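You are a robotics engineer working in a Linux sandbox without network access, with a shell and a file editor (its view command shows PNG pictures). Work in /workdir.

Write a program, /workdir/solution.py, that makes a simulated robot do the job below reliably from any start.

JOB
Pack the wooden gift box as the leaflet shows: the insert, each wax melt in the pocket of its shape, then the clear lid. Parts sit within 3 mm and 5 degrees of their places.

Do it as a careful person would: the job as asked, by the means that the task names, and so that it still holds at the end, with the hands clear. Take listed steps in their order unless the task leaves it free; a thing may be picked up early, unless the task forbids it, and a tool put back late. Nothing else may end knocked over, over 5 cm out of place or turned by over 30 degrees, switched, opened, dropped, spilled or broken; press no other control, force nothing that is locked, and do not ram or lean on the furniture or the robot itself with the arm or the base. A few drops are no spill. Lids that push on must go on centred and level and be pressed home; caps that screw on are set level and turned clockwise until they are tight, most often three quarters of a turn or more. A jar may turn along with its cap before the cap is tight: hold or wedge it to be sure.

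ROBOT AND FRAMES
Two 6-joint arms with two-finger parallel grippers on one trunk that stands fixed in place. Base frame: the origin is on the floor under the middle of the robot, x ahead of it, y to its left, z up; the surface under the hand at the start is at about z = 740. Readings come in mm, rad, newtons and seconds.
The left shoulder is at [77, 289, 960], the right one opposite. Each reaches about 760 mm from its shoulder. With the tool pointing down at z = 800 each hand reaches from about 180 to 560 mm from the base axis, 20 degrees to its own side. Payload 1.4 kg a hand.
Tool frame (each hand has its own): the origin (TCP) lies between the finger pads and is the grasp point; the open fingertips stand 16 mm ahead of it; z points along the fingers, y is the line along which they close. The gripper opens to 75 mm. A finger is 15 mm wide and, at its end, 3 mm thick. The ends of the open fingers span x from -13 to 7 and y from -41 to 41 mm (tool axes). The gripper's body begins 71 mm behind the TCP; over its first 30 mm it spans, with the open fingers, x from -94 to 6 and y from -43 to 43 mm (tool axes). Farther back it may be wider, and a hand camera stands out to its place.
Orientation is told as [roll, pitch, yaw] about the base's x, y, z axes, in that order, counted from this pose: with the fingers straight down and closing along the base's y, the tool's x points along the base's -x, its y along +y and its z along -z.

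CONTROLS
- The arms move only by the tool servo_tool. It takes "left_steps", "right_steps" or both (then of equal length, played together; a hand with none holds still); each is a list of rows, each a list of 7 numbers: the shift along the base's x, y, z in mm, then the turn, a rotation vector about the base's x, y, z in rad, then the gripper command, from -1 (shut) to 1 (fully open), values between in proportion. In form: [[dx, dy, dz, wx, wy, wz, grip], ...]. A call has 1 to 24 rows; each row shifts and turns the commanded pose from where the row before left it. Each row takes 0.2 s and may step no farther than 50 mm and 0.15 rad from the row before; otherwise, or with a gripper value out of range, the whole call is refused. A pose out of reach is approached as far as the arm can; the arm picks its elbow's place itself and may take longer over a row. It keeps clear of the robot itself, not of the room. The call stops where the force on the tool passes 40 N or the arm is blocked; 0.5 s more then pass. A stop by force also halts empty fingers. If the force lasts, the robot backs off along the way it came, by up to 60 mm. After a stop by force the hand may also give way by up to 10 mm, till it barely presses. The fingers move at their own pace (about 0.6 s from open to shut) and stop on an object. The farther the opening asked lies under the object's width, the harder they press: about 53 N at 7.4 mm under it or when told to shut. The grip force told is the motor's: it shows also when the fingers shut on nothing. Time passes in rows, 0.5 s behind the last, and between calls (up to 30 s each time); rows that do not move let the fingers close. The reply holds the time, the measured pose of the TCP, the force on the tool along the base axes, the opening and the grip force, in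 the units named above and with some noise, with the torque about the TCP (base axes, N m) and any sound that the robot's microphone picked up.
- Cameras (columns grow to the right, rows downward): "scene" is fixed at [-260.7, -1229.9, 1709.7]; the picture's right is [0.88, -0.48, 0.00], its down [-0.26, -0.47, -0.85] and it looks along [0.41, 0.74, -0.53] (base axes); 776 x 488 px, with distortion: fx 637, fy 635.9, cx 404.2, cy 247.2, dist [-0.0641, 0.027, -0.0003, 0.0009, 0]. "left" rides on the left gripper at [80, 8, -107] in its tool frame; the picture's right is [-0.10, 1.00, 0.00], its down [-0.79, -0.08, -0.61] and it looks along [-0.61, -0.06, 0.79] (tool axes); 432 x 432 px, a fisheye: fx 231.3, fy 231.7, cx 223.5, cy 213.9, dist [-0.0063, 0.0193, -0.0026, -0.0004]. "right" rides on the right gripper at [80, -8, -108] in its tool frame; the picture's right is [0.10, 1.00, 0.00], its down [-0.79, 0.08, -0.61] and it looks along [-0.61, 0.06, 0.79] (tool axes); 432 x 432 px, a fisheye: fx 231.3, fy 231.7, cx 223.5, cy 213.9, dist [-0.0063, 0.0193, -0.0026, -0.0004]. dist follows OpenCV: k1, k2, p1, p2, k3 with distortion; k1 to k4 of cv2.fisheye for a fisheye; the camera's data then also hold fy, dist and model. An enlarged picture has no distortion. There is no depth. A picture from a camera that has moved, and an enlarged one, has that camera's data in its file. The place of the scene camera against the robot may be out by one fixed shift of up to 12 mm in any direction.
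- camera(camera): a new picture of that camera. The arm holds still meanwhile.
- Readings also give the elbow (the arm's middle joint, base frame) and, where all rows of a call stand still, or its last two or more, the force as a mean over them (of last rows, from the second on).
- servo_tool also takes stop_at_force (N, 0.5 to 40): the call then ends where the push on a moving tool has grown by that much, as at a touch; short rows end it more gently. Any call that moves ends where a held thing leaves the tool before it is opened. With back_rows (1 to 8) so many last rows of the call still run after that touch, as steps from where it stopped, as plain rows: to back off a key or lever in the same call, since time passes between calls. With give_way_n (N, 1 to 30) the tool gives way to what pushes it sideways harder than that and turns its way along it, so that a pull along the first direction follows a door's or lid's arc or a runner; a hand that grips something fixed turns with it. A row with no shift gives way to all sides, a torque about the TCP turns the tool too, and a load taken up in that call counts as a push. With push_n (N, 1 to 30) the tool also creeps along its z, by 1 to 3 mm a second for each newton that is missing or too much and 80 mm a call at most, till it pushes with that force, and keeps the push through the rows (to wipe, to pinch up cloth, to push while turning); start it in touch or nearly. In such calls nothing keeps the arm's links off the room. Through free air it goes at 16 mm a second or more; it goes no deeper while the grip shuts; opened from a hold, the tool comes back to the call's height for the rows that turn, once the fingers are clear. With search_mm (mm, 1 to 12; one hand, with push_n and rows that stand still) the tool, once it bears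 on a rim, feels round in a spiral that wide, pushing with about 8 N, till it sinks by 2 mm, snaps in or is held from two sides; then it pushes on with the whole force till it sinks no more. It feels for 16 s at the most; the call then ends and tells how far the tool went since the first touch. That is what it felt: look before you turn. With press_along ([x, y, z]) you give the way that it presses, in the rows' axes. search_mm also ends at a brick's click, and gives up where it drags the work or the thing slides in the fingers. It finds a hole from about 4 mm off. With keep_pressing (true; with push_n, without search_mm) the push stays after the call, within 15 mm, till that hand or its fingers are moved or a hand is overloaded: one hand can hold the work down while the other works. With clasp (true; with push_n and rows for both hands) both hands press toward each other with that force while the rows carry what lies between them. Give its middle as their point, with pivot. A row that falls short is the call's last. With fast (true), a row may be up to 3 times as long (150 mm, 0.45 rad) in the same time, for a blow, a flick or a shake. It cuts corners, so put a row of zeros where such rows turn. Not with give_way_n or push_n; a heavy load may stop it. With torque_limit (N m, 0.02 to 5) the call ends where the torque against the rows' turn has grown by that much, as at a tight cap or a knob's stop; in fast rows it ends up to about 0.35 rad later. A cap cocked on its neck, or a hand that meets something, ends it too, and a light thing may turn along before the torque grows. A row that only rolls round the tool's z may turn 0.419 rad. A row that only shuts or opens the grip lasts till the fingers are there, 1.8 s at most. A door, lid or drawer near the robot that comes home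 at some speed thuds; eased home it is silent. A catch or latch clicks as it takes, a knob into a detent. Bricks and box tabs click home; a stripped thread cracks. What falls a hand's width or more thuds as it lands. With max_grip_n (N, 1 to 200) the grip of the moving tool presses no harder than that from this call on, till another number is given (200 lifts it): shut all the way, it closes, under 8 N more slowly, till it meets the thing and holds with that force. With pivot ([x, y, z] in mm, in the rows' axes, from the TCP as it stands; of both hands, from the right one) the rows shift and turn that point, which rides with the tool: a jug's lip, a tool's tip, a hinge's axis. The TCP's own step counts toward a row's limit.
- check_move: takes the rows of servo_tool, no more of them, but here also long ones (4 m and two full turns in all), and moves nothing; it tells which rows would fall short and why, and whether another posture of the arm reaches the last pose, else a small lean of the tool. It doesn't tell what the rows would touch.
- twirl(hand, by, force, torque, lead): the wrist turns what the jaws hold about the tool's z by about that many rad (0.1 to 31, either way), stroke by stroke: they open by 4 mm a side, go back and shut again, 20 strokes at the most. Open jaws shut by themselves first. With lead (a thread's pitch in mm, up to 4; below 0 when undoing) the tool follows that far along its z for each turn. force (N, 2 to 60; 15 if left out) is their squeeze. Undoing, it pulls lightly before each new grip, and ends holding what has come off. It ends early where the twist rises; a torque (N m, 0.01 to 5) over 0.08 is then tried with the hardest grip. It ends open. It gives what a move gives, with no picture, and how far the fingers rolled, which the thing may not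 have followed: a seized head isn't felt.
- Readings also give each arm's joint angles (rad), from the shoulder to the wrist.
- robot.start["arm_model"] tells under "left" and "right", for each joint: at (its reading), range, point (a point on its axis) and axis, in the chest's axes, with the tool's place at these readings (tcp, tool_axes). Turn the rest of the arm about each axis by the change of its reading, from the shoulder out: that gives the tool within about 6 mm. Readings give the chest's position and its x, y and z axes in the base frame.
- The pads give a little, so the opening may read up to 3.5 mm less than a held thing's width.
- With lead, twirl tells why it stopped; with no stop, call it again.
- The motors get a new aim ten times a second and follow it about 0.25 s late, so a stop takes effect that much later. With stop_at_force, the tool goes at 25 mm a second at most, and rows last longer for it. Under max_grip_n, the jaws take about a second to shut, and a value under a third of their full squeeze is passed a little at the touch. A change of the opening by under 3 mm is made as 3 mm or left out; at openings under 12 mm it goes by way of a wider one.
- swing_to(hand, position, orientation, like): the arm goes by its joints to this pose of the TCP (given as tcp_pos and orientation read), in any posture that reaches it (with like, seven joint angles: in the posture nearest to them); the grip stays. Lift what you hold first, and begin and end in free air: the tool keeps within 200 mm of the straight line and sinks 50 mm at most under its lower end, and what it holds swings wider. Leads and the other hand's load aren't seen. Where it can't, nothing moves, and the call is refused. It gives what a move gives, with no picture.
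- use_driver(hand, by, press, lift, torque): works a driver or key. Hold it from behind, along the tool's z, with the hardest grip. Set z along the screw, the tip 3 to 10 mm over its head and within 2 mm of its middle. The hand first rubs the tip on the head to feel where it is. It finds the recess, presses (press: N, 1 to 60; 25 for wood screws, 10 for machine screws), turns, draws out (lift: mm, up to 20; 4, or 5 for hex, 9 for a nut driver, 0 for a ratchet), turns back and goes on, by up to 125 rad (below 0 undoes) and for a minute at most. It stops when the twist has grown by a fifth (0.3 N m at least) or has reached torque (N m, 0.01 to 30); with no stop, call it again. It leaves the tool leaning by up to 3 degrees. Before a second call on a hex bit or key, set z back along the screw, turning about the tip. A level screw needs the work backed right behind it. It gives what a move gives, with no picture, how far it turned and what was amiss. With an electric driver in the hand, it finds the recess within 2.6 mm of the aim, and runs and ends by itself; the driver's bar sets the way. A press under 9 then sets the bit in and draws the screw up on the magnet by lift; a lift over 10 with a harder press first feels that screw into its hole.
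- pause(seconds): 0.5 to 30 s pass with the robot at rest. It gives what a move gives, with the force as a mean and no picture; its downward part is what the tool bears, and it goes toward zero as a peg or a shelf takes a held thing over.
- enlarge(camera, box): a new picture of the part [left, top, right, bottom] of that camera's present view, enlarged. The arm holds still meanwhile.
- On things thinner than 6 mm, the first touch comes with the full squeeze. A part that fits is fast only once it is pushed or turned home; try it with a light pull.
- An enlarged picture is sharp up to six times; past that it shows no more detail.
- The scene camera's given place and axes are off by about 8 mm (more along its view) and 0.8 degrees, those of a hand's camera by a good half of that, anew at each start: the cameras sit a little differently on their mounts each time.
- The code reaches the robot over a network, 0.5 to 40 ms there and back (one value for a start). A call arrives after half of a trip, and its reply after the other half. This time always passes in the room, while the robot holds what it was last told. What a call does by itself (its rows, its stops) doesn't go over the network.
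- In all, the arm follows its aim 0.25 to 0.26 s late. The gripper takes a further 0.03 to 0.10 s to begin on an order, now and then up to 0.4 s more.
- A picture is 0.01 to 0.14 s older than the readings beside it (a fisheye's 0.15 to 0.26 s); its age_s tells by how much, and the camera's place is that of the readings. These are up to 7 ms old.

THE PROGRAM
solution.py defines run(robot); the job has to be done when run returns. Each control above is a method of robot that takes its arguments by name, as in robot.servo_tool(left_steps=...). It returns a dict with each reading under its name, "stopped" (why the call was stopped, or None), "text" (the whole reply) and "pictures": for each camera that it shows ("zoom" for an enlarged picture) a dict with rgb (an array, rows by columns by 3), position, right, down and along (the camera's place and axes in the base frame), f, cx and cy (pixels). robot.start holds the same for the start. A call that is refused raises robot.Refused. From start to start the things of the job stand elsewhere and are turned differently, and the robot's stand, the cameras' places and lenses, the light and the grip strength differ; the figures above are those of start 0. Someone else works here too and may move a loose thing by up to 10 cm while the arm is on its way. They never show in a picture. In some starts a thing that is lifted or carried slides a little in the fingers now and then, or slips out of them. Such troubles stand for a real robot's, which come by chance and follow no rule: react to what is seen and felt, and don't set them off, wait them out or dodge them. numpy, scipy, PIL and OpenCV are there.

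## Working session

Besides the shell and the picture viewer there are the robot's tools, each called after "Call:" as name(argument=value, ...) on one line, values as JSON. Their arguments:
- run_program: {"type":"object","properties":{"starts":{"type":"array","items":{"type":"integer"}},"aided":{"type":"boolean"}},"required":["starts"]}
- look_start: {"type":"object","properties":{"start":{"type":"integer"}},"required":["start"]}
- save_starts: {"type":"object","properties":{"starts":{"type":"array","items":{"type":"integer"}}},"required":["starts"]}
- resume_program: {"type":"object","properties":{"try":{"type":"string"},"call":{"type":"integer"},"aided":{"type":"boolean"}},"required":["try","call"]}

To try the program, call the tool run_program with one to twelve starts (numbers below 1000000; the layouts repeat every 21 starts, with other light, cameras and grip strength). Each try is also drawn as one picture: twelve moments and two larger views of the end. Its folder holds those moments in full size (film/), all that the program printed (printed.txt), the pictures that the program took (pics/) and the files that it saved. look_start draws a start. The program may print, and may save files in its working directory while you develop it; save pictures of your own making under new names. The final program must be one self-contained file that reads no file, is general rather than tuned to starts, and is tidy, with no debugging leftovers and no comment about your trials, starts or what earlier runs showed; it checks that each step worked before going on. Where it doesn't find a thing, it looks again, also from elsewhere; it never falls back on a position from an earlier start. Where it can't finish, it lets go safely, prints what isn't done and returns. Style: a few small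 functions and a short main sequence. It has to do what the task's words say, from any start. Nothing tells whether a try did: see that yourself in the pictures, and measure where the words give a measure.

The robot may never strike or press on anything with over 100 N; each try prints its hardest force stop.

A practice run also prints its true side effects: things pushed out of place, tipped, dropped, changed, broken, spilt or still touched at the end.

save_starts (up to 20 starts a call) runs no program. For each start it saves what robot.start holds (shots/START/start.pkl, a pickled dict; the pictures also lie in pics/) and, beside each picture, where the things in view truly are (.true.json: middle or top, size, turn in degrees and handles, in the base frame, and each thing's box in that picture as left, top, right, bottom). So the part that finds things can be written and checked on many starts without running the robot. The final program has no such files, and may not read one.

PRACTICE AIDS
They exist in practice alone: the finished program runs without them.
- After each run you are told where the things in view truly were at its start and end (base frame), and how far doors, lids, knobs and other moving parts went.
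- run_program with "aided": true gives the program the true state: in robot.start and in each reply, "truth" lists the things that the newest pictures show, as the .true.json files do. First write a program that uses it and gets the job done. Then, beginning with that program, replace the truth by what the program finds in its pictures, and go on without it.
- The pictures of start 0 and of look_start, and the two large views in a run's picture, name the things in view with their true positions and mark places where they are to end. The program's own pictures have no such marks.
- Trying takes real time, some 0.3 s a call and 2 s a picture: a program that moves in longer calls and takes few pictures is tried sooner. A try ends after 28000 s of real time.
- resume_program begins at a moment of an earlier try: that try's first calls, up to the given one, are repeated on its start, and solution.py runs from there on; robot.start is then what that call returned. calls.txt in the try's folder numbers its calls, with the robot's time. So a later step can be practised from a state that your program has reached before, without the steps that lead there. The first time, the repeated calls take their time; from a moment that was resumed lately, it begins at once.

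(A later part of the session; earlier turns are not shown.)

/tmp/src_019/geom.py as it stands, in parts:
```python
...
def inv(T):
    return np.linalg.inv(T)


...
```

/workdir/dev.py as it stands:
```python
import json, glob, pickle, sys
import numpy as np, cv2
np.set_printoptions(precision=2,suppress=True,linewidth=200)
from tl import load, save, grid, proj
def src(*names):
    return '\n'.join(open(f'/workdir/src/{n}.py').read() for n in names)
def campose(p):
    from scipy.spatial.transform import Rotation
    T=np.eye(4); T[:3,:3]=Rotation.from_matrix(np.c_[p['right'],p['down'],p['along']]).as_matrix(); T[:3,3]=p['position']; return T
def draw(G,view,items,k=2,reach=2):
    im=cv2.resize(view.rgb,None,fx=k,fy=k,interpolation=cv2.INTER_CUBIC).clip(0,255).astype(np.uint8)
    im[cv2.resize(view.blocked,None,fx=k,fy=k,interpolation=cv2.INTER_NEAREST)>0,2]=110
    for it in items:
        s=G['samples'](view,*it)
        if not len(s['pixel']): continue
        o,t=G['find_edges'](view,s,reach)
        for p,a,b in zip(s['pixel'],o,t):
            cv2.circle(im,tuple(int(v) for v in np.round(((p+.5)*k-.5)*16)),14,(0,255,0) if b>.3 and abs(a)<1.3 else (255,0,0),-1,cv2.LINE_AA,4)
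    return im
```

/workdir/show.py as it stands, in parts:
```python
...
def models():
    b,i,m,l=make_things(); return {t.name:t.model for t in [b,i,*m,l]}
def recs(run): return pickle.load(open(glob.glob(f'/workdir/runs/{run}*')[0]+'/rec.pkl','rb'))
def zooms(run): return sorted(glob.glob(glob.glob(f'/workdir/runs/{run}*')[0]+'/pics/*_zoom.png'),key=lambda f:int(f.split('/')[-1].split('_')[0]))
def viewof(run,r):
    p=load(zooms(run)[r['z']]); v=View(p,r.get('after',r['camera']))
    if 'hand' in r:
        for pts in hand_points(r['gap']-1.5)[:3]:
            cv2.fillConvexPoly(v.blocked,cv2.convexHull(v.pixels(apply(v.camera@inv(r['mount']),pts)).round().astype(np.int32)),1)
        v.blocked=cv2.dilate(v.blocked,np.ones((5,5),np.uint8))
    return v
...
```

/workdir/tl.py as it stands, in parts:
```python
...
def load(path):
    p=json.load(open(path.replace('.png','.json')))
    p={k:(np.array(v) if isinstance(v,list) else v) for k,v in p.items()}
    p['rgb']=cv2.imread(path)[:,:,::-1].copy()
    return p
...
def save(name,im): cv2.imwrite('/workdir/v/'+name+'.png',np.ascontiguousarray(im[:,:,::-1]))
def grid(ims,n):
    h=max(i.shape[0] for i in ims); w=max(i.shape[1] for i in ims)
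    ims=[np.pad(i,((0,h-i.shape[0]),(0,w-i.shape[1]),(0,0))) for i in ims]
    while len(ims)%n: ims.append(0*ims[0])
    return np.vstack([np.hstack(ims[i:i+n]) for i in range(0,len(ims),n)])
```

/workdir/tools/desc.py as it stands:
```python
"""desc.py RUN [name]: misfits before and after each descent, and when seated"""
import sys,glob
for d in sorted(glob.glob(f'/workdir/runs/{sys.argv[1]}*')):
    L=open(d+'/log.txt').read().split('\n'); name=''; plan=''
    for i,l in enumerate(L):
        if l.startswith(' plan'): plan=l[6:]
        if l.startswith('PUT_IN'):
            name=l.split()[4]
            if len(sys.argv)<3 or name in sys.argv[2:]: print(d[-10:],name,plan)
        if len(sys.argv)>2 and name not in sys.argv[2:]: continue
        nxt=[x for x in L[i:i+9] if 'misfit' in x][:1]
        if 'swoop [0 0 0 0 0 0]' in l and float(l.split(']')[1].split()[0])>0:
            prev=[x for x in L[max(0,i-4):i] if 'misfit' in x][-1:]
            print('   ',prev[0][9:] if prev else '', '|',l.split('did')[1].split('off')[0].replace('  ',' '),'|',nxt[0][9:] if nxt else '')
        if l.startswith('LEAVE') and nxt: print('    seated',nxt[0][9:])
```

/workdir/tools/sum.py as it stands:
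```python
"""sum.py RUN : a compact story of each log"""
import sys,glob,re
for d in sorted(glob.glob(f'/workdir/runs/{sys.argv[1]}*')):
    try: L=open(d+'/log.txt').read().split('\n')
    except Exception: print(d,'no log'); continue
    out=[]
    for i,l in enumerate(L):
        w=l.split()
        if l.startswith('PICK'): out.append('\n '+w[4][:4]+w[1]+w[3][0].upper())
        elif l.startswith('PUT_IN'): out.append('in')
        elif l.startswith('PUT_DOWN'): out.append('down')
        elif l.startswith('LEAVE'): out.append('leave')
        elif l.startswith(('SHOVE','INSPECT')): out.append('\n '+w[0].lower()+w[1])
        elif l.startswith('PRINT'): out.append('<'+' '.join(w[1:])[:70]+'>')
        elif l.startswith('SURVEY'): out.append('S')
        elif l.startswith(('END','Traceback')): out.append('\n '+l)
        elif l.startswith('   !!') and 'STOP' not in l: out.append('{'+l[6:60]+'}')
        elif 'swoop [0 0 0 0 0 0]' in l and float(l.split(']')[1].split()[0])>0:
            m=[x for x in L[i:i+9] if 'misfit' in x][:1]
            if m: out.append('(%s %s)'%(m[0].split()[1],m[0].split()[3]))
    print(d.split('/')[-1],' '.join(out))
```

Call:
run_program(starts=[1,0,7,9], aided=true)

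```text
start 1: the program ran to its end; ended at 1183 s after 601 calls; force stops 0; side effects: none; picture: runs/021_start1/film.png
truly, at the start (base frame, mm): cream box insert middle [515.0, -271.0, 754.0], turned -2.0 degrees; pink heart wax melt middle [311.0, 11.0, 751.0], turned -24.0 degrees; orange hexagon wax melt middle [343.0, 131.0, 751.0], turned 179.0 degrees; yellow star wax melt middle [388.0, 18.0, 751.0], turned 54.0 degrees; blue drop wax melt middle [372.0, -93.0, 751.0], turned 18.0 degrees; green square wax melt middle [366.0, -290.0, 751.0], turned 154.0 degrees; purple triangle wax melt middle [362.0, -212.0, 751.0], turned 86.0 degrees; clear ribboned lid middle [498.0, 144.0, 767.0], turned -5.0 degrees; wooden gift box middle [518.0, -75.0, 749.0], turned -90.0 degrees; mould funnel middle [373.0, 315.0, 754.0], turned -80.0 degrees; pink mould half middle [478.0, 320.0, 786.0], turned -70.0 degrees; yellow mould band middle [343.0, 415.0, 746.0], turned -99.0 degrees
truly, at the end (base frame, mm): cream box insert middle [523.0, -82.0, 766.0], turned -90.0 degrees; pink heart wax melt middle [311.0, 11.0, 751.0], turned -24.0 degrees; orange hexagon wax melt middle [343.0, 131.0, 751.0], turned 179.0 degrees; yellow star wax melt middle [388.0, 18.0, 751.0], turned 54.0 degrees; blue drop wax melt middle [372.0, -93.0, 751.0], turned 18.0 degrees; green square wax melt middle [366.0, -290.0, 751.0], turned 154.0 degrees; purple triangle wax melt middle [362.0, -212.0, 751.0], turned 86.0 degrees; clear ribboned lid middle [498.0, 144.0, 767.0], turned -5.0 degrees; yellow mould band middle [343.0, 415.0, 746.0], turned -99.0 degrees; mould funnel middle [373.0, 315.0, 754.0], turned -80.0 degrees; red mould band middle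 [343.0, 515.0, 746.0], turned -85.0 degrees; steel mould foot middle [458.0, 465.0, 757.0], turned -90.0 degrees; pink mould half middle [478.0, 320.0, 786.0], turned -70.0 degrees; blue mould band middle [373.0, 615.0, 746.0], turned -78.0 degrees; pink mould half middle [478.0, 605.0, 786.0], turned 75.0 degrees; pin stand middle [463.0, 700.0, 767.0], turned -90.0 degrees
the insert doesn't go in
stopped in row 5 (right hand): the held thing left the tool; the commanded pose is now the measured one
the insert isn't where it was
the insert isn't where it was
the insert isn't where it was
the insert isn't where it was
the insert isn't where it was
the insert isn't where it was
the insert isn't where it was
the insert isn't where it was
not done: insert
not done: star
not done: hexagon
not done: heart
not done: triangle
not done: square
not done: drop
not done: lid

start 0: the program ran to its end; ended at 868 s after 555 calls; force stops 0; side effects: none; picture: runs/021_start0/film.png
truly, at the start (base frame, mm): cream box insert middle [518.0, -296.0, 754.0], turned -5.0 degrees; pink heart wax melt middle [434.0, -168.0, 751.0], turned 159.0 degrees; orange hexagon wax melt middle [388.0, 204.0, 751.0], turned -90.0 degrees; yellow star wax melt middle [366.0, 34.0, 751.0], turned -151.0 degrees; blue drop wax melt middle [416.0, -91.0, 751.0], turned -172.0 degrees; green square wax melt middle [349.0, -142.0, 751.0], turned -12.0 degrees; purple triangle wax melt middle [452.0, -22.0, 751.0], turned 25.0 degrees; clear ribboned lid middle [527.0, 157.0, 767.0], turned -90.0 degrees; mould funnel middle [423.0, 315.0, 754.0], turned -80.0 degrees; pink mould half middle [528.0, 320.0, 786.0], turned -70.0 degrees; wooden gift box middle [568.0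, -75.0, 749.0], turned -90.0 degrees; yellow mould band middle [393.0, 415.0, 746.0], turned -99.0 degrees
truly, at the end (base frame, mm): cream box insert middle [553.0, -76.0, 760.0], turned -90.0 degrees; pink heart wax melt middle [585.0, -15.0, 761.0], turned -92.0 degrees; orange hexagon wax melt middle [585.0, -77.0, 761.0], turned -89.0 degrees; yellow star wax melt middle [586.0, -140.0, 761.0], turned -161.0 degrees; blue drop wax melt middle [524.0, -14.0, 761.0], turned -88.0 degrees; green square wax melt middle [521.0, -76.0, 761.0], turned -1.0 degrees; purple triangle wax melt middle [519.0, -135.0, 761.0], turned 30.0 degrees; clear ribboned lid middle [555.0, -75.0, 773.0], turned 90.0 degrees; yellow mould band middle [393.0, 415.0, 746.0], turned -99.0 degrees; mould funnel middle [423.0, 315.0, 754.0], turned -80.0 degrees; red mould band middle [393.0, 515.0, 746.0], turned -85.0 degrees; pink mould half middle [528.0, 320.0, 786.0], turned -70.0 degrees; steel mould foot middle [508.0, 465.0, 757.0], turned -90.0 degrees; blue mould band middle [423.0, 615.0, 746.0], turned -78.0 degrees; pink mould half middle [528.0, 605.0, 786.0], turned 75.0 degrees; pin stand middle [513.0, 700.0, 767.0], turned -90.0 degrees
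the star isn't where it was
the star didn't sink home
the drop isn't where it was

start 7: the program ran to its end; ended at 465 s after 318 calls; force stops 0; side effects: none; picture: runs/021_start7/film.png
truly, at the start (base frame, mm): cream box insert middle [598.0, -239.0, 754.0], turned 11.0 degrees; pink heart wax melt middle [402.0, 169.0, 751.0], turned -140.0 degrees; orange hexagon wax melt middle [415.0, 63.0, 751.0], turned 148.0 degrees; yellow star wax melt middle [447.0, 262.0, 751.0], turned 173.0 degrees; blue drop wax melt middle [503.0, -121.0, 751.0], turned -109.0 degrees; green square wax melt middle [413.0, -108.0, 751.0], turned -172.0 degrees; purple triangle wax melt middle [475.0, -17.0, 751.0], turned -88.0 degrees; clear ribboned lid middle [609.0, 205.0, 767.0], turned -4.0 degrees; wooden gift box middle [618.0, -25.0, 749.0], turned -90.0 degrees; mould funnel middle [473.0, 365.0, 754.0], turned -80.0 degrees; pink mould half middle [578.0, 370.0, 786.0], turned -70.0 degrees
truly, at the end (base frame, mm): cream box insert middle [597.0, -246.0, 754.0], turned -90.0 degrees; pink heart wax melt middle [402.0, 169.0, 751.0], turned -140.0 degrees; orange hexagon wax melt middle [415.0, 63.0, 751.0], turned 148.0 degrees; yellow star wax melt middle [447.0, 262.0, 751.0], turned 173.0 degrees; blue drop wax melt middle [503.0, -121.0, 751.0], turned -109.0 degrees; green square wax melt middle [413.0, -108.0, 751.0], turned -172.0 degrees; purple triangle wax melt middle [475.0, -17.0, 751.0], turned -88.0 degrees; clear ribboned lid middle [609.0, 205.0, 767.0], turned -4.0 degrees; yellow mould band middle [443.0, 465.0, 746.0], turned -99.0 degrees; mould funnel middle [473.0, 365.0, 754.0], turned -80.0 degrees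; red mould band middle [443.0, 565.0, 746.0], turned -85.0 degrees; pink mould half middle [578.0, 370.0, 786.0], turned -70.0 degrees; steel mould foot middle [558.0, 515.0, 757.0], turned -90.0 degrees; blue mould band middle [473.0, 665.0, 746.0], turned -78.0 degrees; pink mould half middle [578.0, 655.0, 786.0], turned 75.0 degrees
the insert didn't sink home
the insert didn't sink home
the insert didn't sink home
the insert didn't sink home
the insert didn't sink home
the insert didn't sink home
not done: insert
not done: star
not done: hexagon
not done: heart
not done: triangle
not done: square
not done: drop
not done: lid

start 9: the program ran to its end; ended at 455 s after 330 calls; force stops 0; side effects: mb hexagon is still touched; picture: runs/021_start9/film.png
truly, at the start (base frame, mm): cream box insert middle [364.0, -195.0, 754.0], turned -2.0 degrees; pink heart wax melt middle [291.0, -87.0, 751.0], turned 72.0 degrees; orange hexagon wax melt middle [246.0, 166.0, 751.0], turned 11.0 degrees; yellow star wax melt middle [330.0, 102.0, 751.0], turned -6.0 degrees; blue drop wax melt middle [302.0, -27.0, 751.0], turned 97.0 degrees; green square wax melt middle [236.0, 29.0, 751.0], turned 180.0 degrees; purple triangle wax melt middle [234.0, 98.0, 751.0], turned 142.0 degrees; clear ribboned lid middle [423.0, 260.0, 767.0], turned 15.0 degrees; wooden gift box middle [468.0, 25.0, 749.0], turned -90.0 degrees; mould funnel middle [323.0, 415.0, 754.0], turned -80.0 degrees; pink mould half middle [428.0, 420.0, 786.0], turned -70.0 degrees; yellow mould band middle [293.0, 515.0, 746.0], turned -99.0 degrees; leaflet middle [680.0, 9.0, 873.0], turned -90.0 degrees; steel mould foot middle [408.0, 565.0, 757.0], turned -90.0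 degrees
truly, at the end (base frame, mm): cream box insert middle [454.0, 11.0, 760.0], turned -90.0 degrees; pink heart wax melt middle [291.0, -87.0, 751.0], turned 72.0 degrees; orange hexagon wax melt middle [283.0, 390.0, 926.0], turned 46.0 degrees; yellow star wax melt middle [485.0, -50.0, 761.0], turned -18.0 degrees; blue drop wax melt middle [302.0, -27.0, 751.0], turned 97.0 degrees; green square wax melt middle [236.0, 29.0, 751.0], turned 180.0 degrees; purple triangle wax melt middle [234.0, 98.0, 751.0], turned 142.0 degrees; clear ribboned lid middle [423.0, 260.0, 767.0], turned 15.0 degrees; mould funnel middle [323.0, 415.0, 754.0], turned -80.0 degrees; pink mould half middle [428.0, 420.0, 786.0], turned -70.0 degrees; yellow mould band middle [293.0, 515.0, 746.0], turned -99.0 degrees; steel mould foot middle [408.0, 565.0, 757.0], turned -90.0 degrees; red mould band middle [293.0, 615.0, 746.0], turned -85.0 degrees; blue mould band middle [323.0, 715.0, 746.0], turned -78.0 degrees; pink mould half middle [428.0, 705.0, 786.0], turned 75.0 degrees; leaflet middle [682.0, 565.0, 873.0], turned -90.0 degrees
the insert didn't sink home
the insert didn't sink home
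the insert didn't sink home
the insert didn't sink home
the hexagon isn't where it was
the hexagon isn't where it was
the hexagon isn't where it was
the hexagon isn't where it was
the hexagon isn't where it was
the hexagon isn't where it was
the hexagon isn't where it was
the hexagon isn't where it was
the hexagon isn't where it was
the hexagon isn't where it was
not done: hexagon
not done: heart
not done: triangle
not done: square
not done: drop
not done: lid
```

```bash
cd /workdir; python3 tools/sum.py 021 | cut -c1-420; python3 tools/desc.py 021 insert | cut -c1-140
```

```text
021_start0 S S S S 
 inse#32R in (2.1 6.9) leave 
 star#72R in (1.3 6.9) leave <#103 the star isn't where it was> S S S 
 star#117R in (2.3 7.6) (1.2 6.8) leave <#168 the star didn't sink home> in (5.1 11.6) (0.8 3.8) leave 
 hexa#230R in (1.6 5.6) leave 
 hear#268R in (0.9 4.8) leave 
 tria#311R in (0.5 3.1) leave 
 squa#342R in (0.9 0.8) leave 
 drop#384L <#390 the drop isn't where it was> S S 
 drop#399R in (0.3 5.0) leave 
 inspect#436 
 shove#450 
 lid#469L down 
 lid#515R in (1.7 4.3) leave 
 END calls 555 sim 868 cpu 99
021_start1 S S S 
 inse#28R in (6.1 19.1) (3.1 20.6) (6.6 21.1) (4.1 21.6) (3.2 22.3) (8.2 21.4) (4.2 24.0) <#118 the insert doesn't go in> S S S S S S in (11.0 26.8) (12.1 28.6) <#190 stopped in row 5 (right hand): the held thing left the tool; the > S S S S S S S S 
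 inse#235R <#241 the insert isn't where it was> S S S S S S S S 
 inse#286R <#292 the insert isn't where it was> S S S S S S S S 
 inse#338R <#344 the insert isn't where it was> S S S S S S S S 
 inse#389R <#395 the insert isn't where it was> S S S S S S S S 
 inse#439R <#445 the insert isn't where it was> S S S S S S S S 
 inse#490R <#496 the insert isn't where it was> S S S S S S S S 
 inse#540R <#546 the insert isn't where it was> S S S S S S S S 
 inse#591R <#597 the insert isn't where it was> <#601 not done: insert> <#601 not done: star> <#601 not done: hexagon> <#601 not done: heart> <#601 not done: triangle> <#601 not done: square> <#601 not done: drop> <#601 not done: lid> 
 END calls 601 sim 1183 cpu 324
021_start7 S S S 
 inse#28R down 
 inse#67R in (4.5 2.6) leave <#106 the insert didn't sink home> in (5.2 13.2) (8.0 12.3) (2.6 10.3) (4.9 3.1) leave <#172 the insert didn't sink home> down 
 inse#181R in (3.0 5.2) leave <#226 the insert didn't sink home> in (6.2 4.6) leave <#246 the insert didn't sink home> down 
 inse#255R in (4.8 3.8) leave <#288 the insert didn't sink home> in (4.2 4.2) leave <#306 the insert didn't sink home> down <#318 not done: insert> <#318 not done: star> <#318 not done: hexagon> <#318 not done: heart> <#318 not done: triangle> <#318 not done: square> <#318 not done: drop> <#318 not done: lid> 
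 END calls 318 sim 465 cpu 66
021_start9 S S S S S S S 
 inse#51R in (2.0 3.4) leave <#83 the insert didn't sink home> in (2.6 3.4) leave <#100 the insert didn't sink home> down 
 inse#108R in (1.6 4.7) leave <#138 the insert didn't sink home> in (1.6 4.3) leave <#156 the insert didn't sink home> down 
 inse#164R in (1.4 4.3) leave 
 star#198R in (0.7 1.0) leave 
 hexa#234L in (1.3 5.2) leave <#271 the hexagon isn't where it was> down <#277 the hexagon isn't where it was> down <#283 the hexagon isn't where it was> down <#289 the hexagon isn't where it was> down <#295 the hexagon isn't where it was> down <#301 the hexagon isn't where it was> down <#307 the hexagon isn't where it was> down <#313 the hexagon isn't where it was> down <#319 the hexagon isn't where it was> down <#3
 END calls 330 sim 455 cpu 59
021_start0 insert right width 30 lean 21 head 83>0 
    4.5 18.4 20.6 [-2.5  3.8 19.5] [ 0.  -0.6 -0. ] |  [ 0 28 7 0 0 0]  | 2.1 -1.1 6.9 [ 0.9 -1.4  2.9] [-1.5 -1.4  0.2]
    seated 3.1 -1.7 -0.2 [ 1.2 -2.  -0.9] [-0.6  0.1  0.4]
021_start1 insert right width 30 lean 6 head 91>-2 
    5.4 17.6 23.5 [-2.2  4.8 20.5] [1.9 0.5 0.1] |  [ 0 14 -14  1  1  0]  | 6.1 14.3 19.1 [-3.2  5.2 16.7] [ 1.   0.8 -0. ]
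    2.8 16.7 22.0 [-0.7  2.5 19.3] [1.2 0.8 0.1] |  [ 0  8 -11 10  0  0]  | 3.1 16.5 20.6 [-1.   2.8 18.6] [0.8 0.7 0.1]
    6.0 16.7 23.3 [-2.1  5.4 20. ] [1.5 1.  0.1] |  [ 0 8 -8 9 0 0]  | 6.6 16.2 21.1 [-2.6  6.  18.6] [1.1 0.7 0. ]
    2.7 18.7 25.2 [-1.1  2.  22. ] [1.3 1.1 0.2] |  [ 0 14 -13  5  0  0]  | 4.1 16.4 21.6 [-1.7  3.2 19. ] [1.  0.9 0.2]
    5.6 19.7 26.3 [-2.2  4.7 23. ] [1.4 1.  0.2] |  [ 0 17 -20 17  0  0]  | 3.2 17.4 22.3 [-0.9  2.6 19.9] [1.  0.8 0.2]
    7.0 18.7 26.2 [-1.6  6.5 22.4] [2.  0.9 0.1] |  [ 0 17 -22 17  0 -2]  | 8.2 16.9 21.4 [-3.1  7.6 19.2] [ 1.2  0.6 -0. ]
    2.9 19.9 26.3 [-1.8  1.4 23.1] [1.6 0.9 0.4] |  [ 0 24 -36 26  0 -2]  | 4.2 19.0 24.0 [-2.9  2.3 21.5] [1.4 0.6 0.2]
021_start1 insert right width 30 lean 1 head 15>-3 
    5.5 21.6 26.7 [-1.8  4.2 24.2] [ 1.7  0.4 -0.5] |  [ 0 29 -50 13  0  0]  | 11.0 19.8 26.8 [-4.7  8.8 23.3] [ 2.   0.8 -0.5]
    8.2 23.5 37.3 [-2.8  7.  30.4] [ 4.2  1.4 -0.3] |  [ 0 51 -42  8  4  0]  | 12.1 8.4 28.6 [-8.6  5.2 18.5] [ 7.7  1.  -1. ]
021_start7 insert right width 30 lean 39 head 60>-2 
    4.1 17.8 23.1 [-2.9  2.7 20.5] [1.  1.  0.1] |  [ 0 31 2 -2 -2 0]  | 4.5 1.6 2.6 [-2.1 -3.4  2.1] [-0.1 -0.2 -0.2]
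    seated 6.5 -0.1 1.4 [-3.1 -4.8  0.7] [ 0.3 -0.2 -0.4]
021_start7 insert right width 29 lean 38 head -0>0 
    5.4 18.6 24.4 [-2.9  4.5 21.5] [ 1.2  1.  -0. ] |  [ 0 20  0 -14 -14  0]  | 5.2 9.7 13.2 [ 0.6  4.8 11.4] [ 1.5 -0.1 -0.3]
    9.3 20.2 25.8 [-4.7  6.3 23. ] [1.5 0.7 0.8] |  [ 0 22  0 -10 -1 -5]  | 8.0 10.0 12.3 [-3.9  5.5 11.2] [ 0.9 -0.1  0.6]
    4.4 18.1 21.8 [-2.4  3.1 20. ] [ 0.9  0.5 -0.2] |  [ 0 16 0 0 0 0]  | 2.6 9.5 10.3 [-0.4  0.7  9.9] [ 0.  -0.2 -0.9]
    2.6 18.7 22.0 [-0.6  1.8 20.3] [ 1.   0.3 -0.4] |  [ 0 33 0 -5 0 0]  | 4.9 1.2 3.1 [-3.1 -2.8  2.1] [-0.1 -0.5 -0.3]
    seated 6.9 0.7 2.1 [-3.3 -5.   1.4] [ 0.3 -0.2 -0.5]
021_start7 insert right width 30 lean 36 head -1>-0 
    2.7 18.8 21.2 [-0.9  2.2 20. ] [ 0.6  0.3 -0.2] |  [ 0 29 0 0 0 0]  | 3.0 2.1 5.2 [-1.4 -1.9  3.6] [-0.5 -0.6 -0.3]
    seated 4.9 -0.6 1.0 [ 2.5 -3.7  0.2] [-0.3 -0.3 -0.2]
021_start7 insert right width 29 lean 35 head -1>-1 
    2.7 19.9 22.8 [-1.3  1.9 21.3] [ 0.8  0.4 -0.2] |  [ 0 33 0 0 0 0]  | 6.2 0.8 4.6 [-4.6 -2.2  2.7] [-0.5 -0.8 -0.7]
    seated 5.3 -0.2 1.1 [ 2.9 -3.5  0.4] [-0.1 -0.3 -0.4]
021_start7 insert right width 30 lean 35 head -0>1 
    3.8 19.1 21.4 [-1.5  2.7 20.2] [ 0.6  0.3 -0.4] |  [ 0 31 0 0 0 0]  | 4.8 0.9 3.8 [-3.1 -2.8  2.4] [-0.4 -0.6 -0.3]
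    seated 4.8 0.7 1.5 [ 3.  -3.1  1.1] [ 0.1 -0.2 -0.2]
021_start7 insert right width 29 lean 34 head 0>1 
    4.5 18.6 22.0 [-2.2  2.4 20.3] [ 0.6  0.6 -0.6] |  [ 0 31 0 0 0 0]  | 4.2 1.3 4.2 [-2.9 -2.3  2.8] [-0.5 -0.5 -0.3]
    seated 5.1 0.2 1.0 [ 3.1 -3.4  0.6] [-0.1 -0.2 -0.3]
021_start9 insert right width 30 lean 15 head 90>-2 
    2.2 14.5 16.3 [-1.   0.7 15.4] [ 0.4  0.3 -0.5] |  [ 0 26 1 -4 0 0]  | 2.0 1.1 3.4 [ 1.2 -1.4  2.3] [ 0.  -0.7  0. ]
    seated 5.3 -0.5 1.0 [ 3.5 -4.   0.2] [-0.5 -0.1  0. ]
021_start9 insert right width 30 lean 14 head -0>-1 
    4.5 16.7 18.7 [-2.9  3.1 17.7] [ 0.3  0.4 -0.2] |  [ 0 35 0 -3 0 0]  | 2.6 -0.1 3.4 [ 1.5 -1.8  1.7] [-0.2 -0.9 -0.1]
    seated 4.9 -0.2 1.1 [ 2.7 -3.8  0.4] [-0.3 -0.2 -0.1]
021_start9 insert right width 30 lean 18 head -0>-0 
    3.0 19.2 20.9 [-2.2  2.  20. ] [ 0.3  0.3 -0. ] |  [ 0 33 3 -4 0 0]  | 1.6 -0.0 4.7 [ 1.  -1.2  2.4] [-0.7 -0.9  0. ]
    seated 5.5 -0.7 0.7 [ 3.6 -4.1  0. ] [-0.5 -0.1  0. ]
021_start9 insert right width 30 lean 16 head -1>-1 
    6.0 20.2 23.7 [-3.9  3.9 21.9] [0.6 0.7 0.2] |  [ 0 42 0 0 0 0]  | 1.6 -0.6 4.3 [ 0.8 -1.2  1.9] [-0.5 -1.2 -0. ]
    seated 5.0 -0.4 0.8 [ 2.9 -4.   0.2] [-0.3 -0.1  0. ]
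021_start9 insert right width 30 lean 15 head -1>-1 
    5.6 18.6 20.0 [-3.3  3.6 19.3] [ 0.4  0.2 -0.3] |  [ 0 37 0 -4 0 0]  | 1.4 -0.3 4.3 [ 0.8 -1.1  2. ] [-0.4 -1.1 -0. ]
    seated 1.3 -0.9 0.2 [ 0.3 -1.2 -0.4] [-0.4  0.   0. ]
```

```bash
cd /workdir && sed -n '/^PUT_IN/,$p' runs/021_start1/log.txt | head -24 | cut -c1-140; echo; grep -B3 -A3 '^LEAVE' runs/021_start9/log.txt | head -8 | cut -c1-140;  grep -B3 -A3 '^LEAVE' runs/021_start7/log.txt | head -7 | cut -c1-140; python3 show.py 021_start9 big 77 79 >/dev/null 2>&1; echo $?
```

```text
PUT_IN #42 t57 right insert 
  #46 insert ok 0.92(2) f258 [505.  -82.1 798.3] yaw -91.7 tilt 0.6 true [500.0, -83.0] z795.0 yaw -95.0 tilt 1
  #46 box ok 0.95(4) f258 [522.  -71.2 739.8] yaw -86.7 tilt 0.1 true [518.0, -75.0] z740.0 yaw -90.0 tilt 0
  misfit 30.3 52.4 55.4 [ 10.2 -18.4  53.9] [-0.5 -0.6 -4.7]
  settle x1 [-0.6 -0.1  0.8] 0.4deg F [-9.1 -5.8  1.4]
  #48 insert ok 0.92(2) f258 [521.1 -71.4 771.4] yaw -87.0 tilt 0.3 true [518.0, -72.0] z769.0 yaw -90.0 tilt 0
  #48 box ok 0.97(4) f258 [524.  -71.8 739.8] yaw -86.8 tilt 0.0 true [518.0, -75.0] z740.0 yaw -90.0 tilt 0
  misfit 2.5 26.6 28.5 [-1.1 -1.7 27.5] [ 0.3  0.4 -0.2]
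    swoop [  0  36   0 -29  -8  -5] -10.0 did [  0  17   0 -26  -8  -1] off 7.9
  #50 insert ok 0.92(2) f258 [526.2 -70.3 765.3] yaw -87.0 tilt 0.9 true [522.0, -71.0] z759.0 yaw -90.0 tilt 1
  #50 box ok 0.97(2) f258 [525.1 -70.8 740. ] yaw -87.1 tilt 0.1 true [518.0, -75.0] z740.0 yaw -90.0 tilt 0
  misfit 2.5 18.2 21.6 [-0.7  2.3 19.9] [1.3 0.2 0.1]
    swoop [ 0 23 -7  0  3  0] -10.0 did [  0   7 -16   0   0   0] off 1.6
    swoop [ 0 16  9  0  3  0] -10.0 did [ 0 -1  8  0  0  0] off 1.8
  #53 insert ok 0.94(2) f258 [528.5 -69.3 764.8] yaw -87.1 tilt 1.2 true [522.0, -71.0] z758.0 yaw -90.0 tilt 1
  #53 box ok 0.98(2) f258 [527.2 -69.8 740. ] yaw -87.2 tilt 0.1 true [518.0, -75.0] z740.0 yaw -90.0 tilt 0
  misfit 2.2 17.3 21.2 [-0.5  2.  19.3] [1.4 0.3 0.1]
    swoop [ 0 22 -7  0  3  0] -10.0 did [0 0 0 0 0 0] off 1.6
    swoop [ 0 22 -7  0  3  0] -10.0 did [  0   3 -10   0   0   0] off 1.6
  #56 insert ok 0.93(2) f258 [531.3 -68.  766.3] yaw -87.1 tilt 1.7 true [525.0, -69.0] z759.0 yaw -90.0 tilt 1
  #56 box ok 0.98(2) f258 [527.3 -70.1 740.1] yaw -87.2 tilt 0.1 true [518.0, -75.0] z740.0 yaw -90.0 tilt 0
  misfit 5.4 17.6 23.5 [-2.2  4.8 20.5] [1.9 0.5 0.1]
    swoop [0 0 0 0 0 0] 24.5 did [  0  14 -14   1   1   0] off 1.3
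  #58 insert ok 0.93(2) f258 [532.9 -66.9 762.8] yaw -87.0 tilt 1.4 true [525.0, -70.0] z757.0 yaw -90.0 tilt 1

  #78 insert ok 0.91(2) f263 [466.8  26.4 748.3] yaw -89.7 tilt 0.8 true [465.0, 23.0] z747.0 yaw -90.0 tilt 1
  #78 box ok 0.97(2) f263 [469.5  27.7 740.2] yaw -89.9 tilt 0.2 true [466.0, 23.0] z740.0 yaw -90.0 tilt 0
  misfit 2.0 1.1 3.4 [ 1.2 -1.4  2.3] [ 0.  -0.7  0. ]
LEAVE #78 t117 right insert
  #80 insert ok 0.93(2) f262 [468.6  26.7 745.9] yaw -90.1 tilt 0.7 true [466.0, 23.0] z746.0 yaw -90.0 tilt 0
  #80 box ok 0.92(2) f262 [472.5  30.3 739.6] yaw -90.1 tilt 0.2 true [466.0, 23.0] z740.0 yaw -90.0 tilt 0
  misfit 5.3 -0.5 1.0 [ 3.5 -4.   0.2] [-0.5 -0.1  0. ]
--
  #101 insert ok 0.82(7) f239 [617.6 -26.  747.4] yaw -90.0 tilt 0.7 true [617.0, -25.0] z746.0 yaw -90.0 tilt 1
  #101 box ok 0.97(2) f239 [622.3 -28.1 740. ] yaw -89.9 tilt 0.2 true [618.0, -25.0] z740.0 yaw -90.0 tilt 0
  misfit 4.5 1.6 2.6 [-2.1 -3.4  2.1] [-0.1 -0.2 -0.2]
LEAVE #101 t156 right insert
  #103 insert ok 0.85(7) f239 [618.6 -26.  746.6] yaw -90.1 tilt 0.2 true [617.0, -25.0] z746.0 yaw -90.0 tilt 0
  #103 box ok 0.97(2) f239 [623.4 -29.1 739.9] yaw -89.7 tilt 0.2 true [618.0, -25.0] z740.0 yaw -90.0 tilt 0
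  misfit 6.5 -0.1 1.4 [-3.1 -4.8  0.7] [ 0.3 -0.2 -0.4]
1
```

```bash
cd /workdir && cat > multi.py <<'E'
"""multi.py RUN:n RUN:n ... : recorded fits from several runs, enlarged twice"""
import sys; sys.path.insert(0,'/workdir')
from show import *
M=models(); ims=[]; k=1 if len(sys.argv)>5 else 2
for a in sys.argv[1:]:
    run,n=a.split(':'); R=recs(run); r0=[r for r in R if r['n']==int(n)]; rs=[r for r in r0 if 'pose' in r]
    if not rs: ims.append(cv2.resize(load(zooms(run)[r0[0]['z']])['rgb'],None,fx=k,fy=k)); continue
    v=viewof(run,rs[-1]); fix=lambda r,T: v.camera@inv(r['after'])@T
    ims.append(draw(globals(),v,[(M[r['name']],fix(r,r['pose']),[(M[o],T) for o,T in r['others']]) for r in rs],k=k))
save('f',grid(ims,min(len(ims),4//k)))
E
python3 multi.py 021_start1:46 021_start1:56 021_start9:80 021_start7:103 && echo ok
```

```text
ok
```

View /workdir/v/f.png

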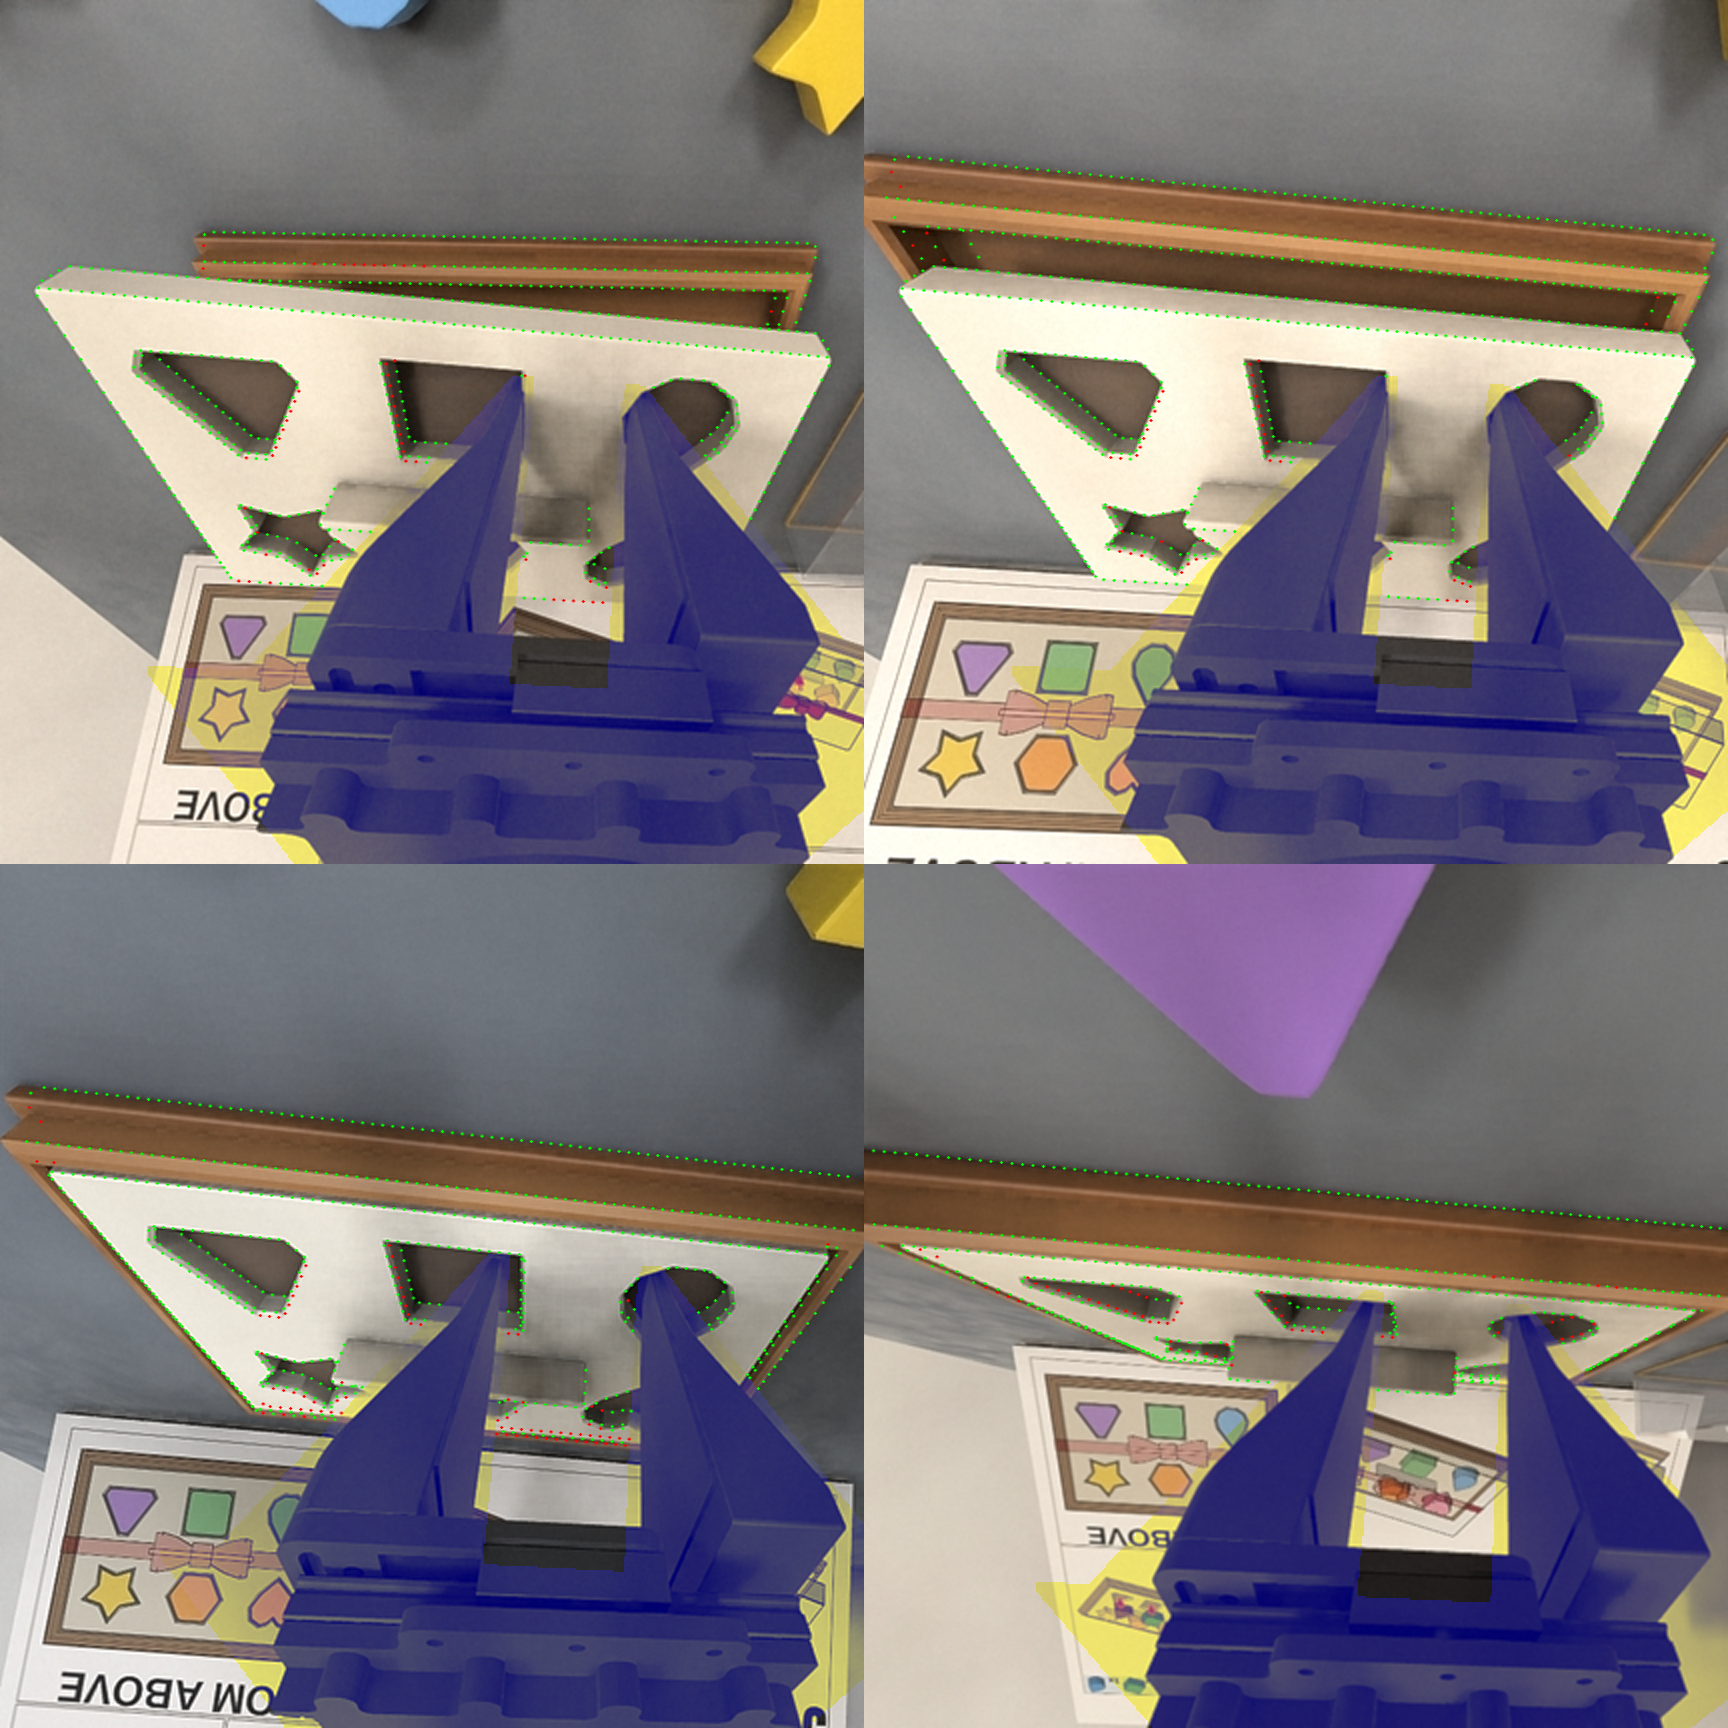

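```bash
cd /workdir && sed -n '/^LEAVE.*star/,/^PICK/p' runs/021_start0/log.txt | head -14 | cut -c1-140; echo; grep -A8 '^LEAVE.*star' runs/021_start0/log.txt | sed -n '11,19p' | cut -c1-140; echo; grep -B3 -A12 '^LEAVE.*hexagon' runs/021_start9/log.txt | cut -c1-140; grep -A8 'PICK #384' runs/021_start0/log.txt | cut -c1-140
```

```text
LEAVE #98 t144 right star
  #100 star FAIL 0.36(2) f406 [ 593.7 -152.8  757. ] yaw -17.8 tilt 0.3 true [600.0, -139.0] z750.0 yaw -162.0 tilt 0
  #101 star FAIL 0.46(7) f1017 [ 593.7 -152.8  757. ] yaw -17.8 tilt 0.3 true [600.0, -139.0] z750.0 yaw -162.0 tilt 0
  #102 star FAIL 0.49(7) f753 [ 593.7 -152.8  757. ] yaw -17.8 tilt 0.3 true [600.0, -139.0] z750.0 yaw -162.0 tilt 0
  #103 star FAIL 0.39(2) f497 [ 593.7 -152.8  757. ] yaw -17.8 tilt 0.3 true [600.0, -139.0] z750.0 yaw -162.0 tilt 0
PRINT #103 the star isn't where it was
RECOVER #103 t146
  #109 star FAIL 0.62(11) f1473 [ 616. -144.  740.] yaw 0.0 tilt 0.0 true [600.0, -139.0] z750.0 yaw -162.0 tilt 0
SURVEY #109 lost ['star'] left [ -0.   -4.8  -7.1 -26.3  15.3   4.8]
  #112 star FAIL 0.17(4) f1295 [384. 396. 740.] yaw 0.0 tilt 0.0 true [600.0, -139.0] z750.0 yaw -162.0 tilt 0
SURVEY #112 lost ['star'] left [ -0.   -4.8  -7.1 -26.3  15.3   4.8]
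  #117 star ok 0.72(9) f1443 [ 598.5 -150.6  740. ] yaw 52.5 tilt 0.0 true [600.0, -139.0] z750.0 yaw -162.0 tilt 0
SURVEY #117 lost [] right [ -0.    1.1   4.5  26.  -58.2 -34. ]
 plan right width 37 lean 24 head 17>17 

LEAVE #160 t236 right star
  #162 star FAIL 0.47(7) f418 [ 595.9 -149.   755.8] yaw 53.6 tilt 3.0 true [598.0, -139.0] z750.0 yaw -160.0 tilt 0
  #163 star FAIL 0.33(2) f1007 [ 595.9 -149.   755.8] yaw 53.6 tilt 3.0 true [598.0, -139.0] z750.0 yaw -160.0 tilt 0
  #164 star FAIL 0.50(7) f748 [ 595.9 -149.   755.8] yaw 53.6 tilt 3.0 true [598.0, -139.0] z750.0 yaw -160.0 tilt 0
  #165 star ok 0.77(7) f497 [ 590.2 -151.   751.3] yaw 54.9 tilt 0.8 true [598.0, -139.0] z750.0 yaw -160.0 tilt 0
  #165 insert ok 0.85(2) f418 [564.4 -86.8 746. ] yaw -92.3 tilt 0.1 true [566.0, -75.0] z746.0 yaw -90.0 tilt 0
  misfit 4.7 1.1 1.6 [-3.   2.3  1.3] [0.7 0.1 3.2]
  shut gap 35.3 21.1
  #168 star ok 0.62(7) f1132 [ 596.  -149.8  770.8] yaw 53.2 tilt 1.9 true [598.0, -140.0] z772.0 yaw -160.0 tilt 0

  #263 hexagon ok 0.97(2) f425 [492.9   6.9 755.3] yaw 28.1 tilt 1.1 true [486.0, 11.0] z756.0 yaw 29.0 tilt 2
  #263 insert ok 0.87(2) f425 [461.1   8.6 746.1] yaw -91.3 tilt 0.1 true [455.0, 11.0] z746.0 yaw -91.0 tilt 0
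  misfit 1.3 4.6 5.2 [-0.7 -0.9  4.9] [ 0.6 -0.9 -0.6]
LEAVE #263 t380 left hexagon
  #265 hexagon FAIL 0.55(7) f421 [493.    6.8 755. ] yaw 28.1 tilt 1.1 true [487.0, 11.0] z750.0 yaw 29.0 tilt 0
  #266 hexagon ok 0.61(7) f969 [490.3  14.1 756.1] yaw 34.6 tilt 6.1 true [487.0, 11.0] z750.0 yaw 29.0 tilt 0
  #266 insert ok 0.87(2) f421 [461.3   8.5 746.1] yaw -91.3 tilt 0.1 true [455.0, 11.0] z746.0 yaw -91.0 tilt 0
  misfit 9.0 4.2 7.7 [0.3 7.  6. ] [ 3.3 -5.1  6. ]
  shut gap 33.0 21.5
  #269 hexagon FAIL 0.39(2) f1075 [486.6  16.6 775.3] yaw 34.5 tilt 6.4 true [483.0, 13.0] z768.0 yaw 30.0 tilt 1
  #270 hexagon FAIL 0.38(2) f877 [486.6  16.6 775.3] yaw 34.5 tilt 6.4 true [483.0, 13.0] z768.0 yaw 30.0 tilt 1
  #271 hexagon FAIL 0.37(2) f481 [486.6  16.6 775.3] yaw 34.5 tilt 6.4 true [483.0, 13.0] z768.0 yaw 30.0 tilt 1
PRINT #271 the hexagon isn't where it was
RECOVER #271 t387
 plan left width 33 lean 10 head -31>-51 via [332.4  54.1 740. ] yaw 15.0 tilt 0.0
PUT_DOWN #273 t391 left hexagon 
PICK #384 t564 left drop  
  #388 drop FAIL 0.06(6) f801 [429.2 -90.1 740. ] yaw -172.0 tilt 0.0 true [410.0, -151.0] z740.0 yaw -176.0 tilt 0
  #389 drop FAIL 0.20(6) f543 [429.2 -90.1 740. ] yaw -172.0 tilt 0.0 true [410.0, -151.0] z740.0 yaw -176.0 tilt 0
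  #390 drop FAIL 0.17(6) f497 [429.2 -90.1 740. ] yaw -172.0 tilt 0.0 true [410.0, -151.0] z740.0 yaw -176.0 tilt 0
PRINT #390 the drop isn't where it was
RECOVER #390 t572
SURVEY #394 lost ['drop'] left [ -0.   -4.8  -7.1 -26.3  15.3   4.8]
  #397 drop ok 0.85(8) f1445 [ 423.7 -152.2  740. ] yaw -176.0 tilt 0.0 true [410.0, -151.0] z740.0 yaw -176.0 tilt 0
SURVEY #397 lost [] left [ -0.   -5.   -7.5 -31.7  12.8   4.9]
```

```bash
cd /workdir && python3 multi.py 021_start0:100 021_start0:101 021_start0:165 021_start0:168 021_start9:263 021_start9:265 021_start9:266 021_start9:269 && echo ok
```

```text
ok
```

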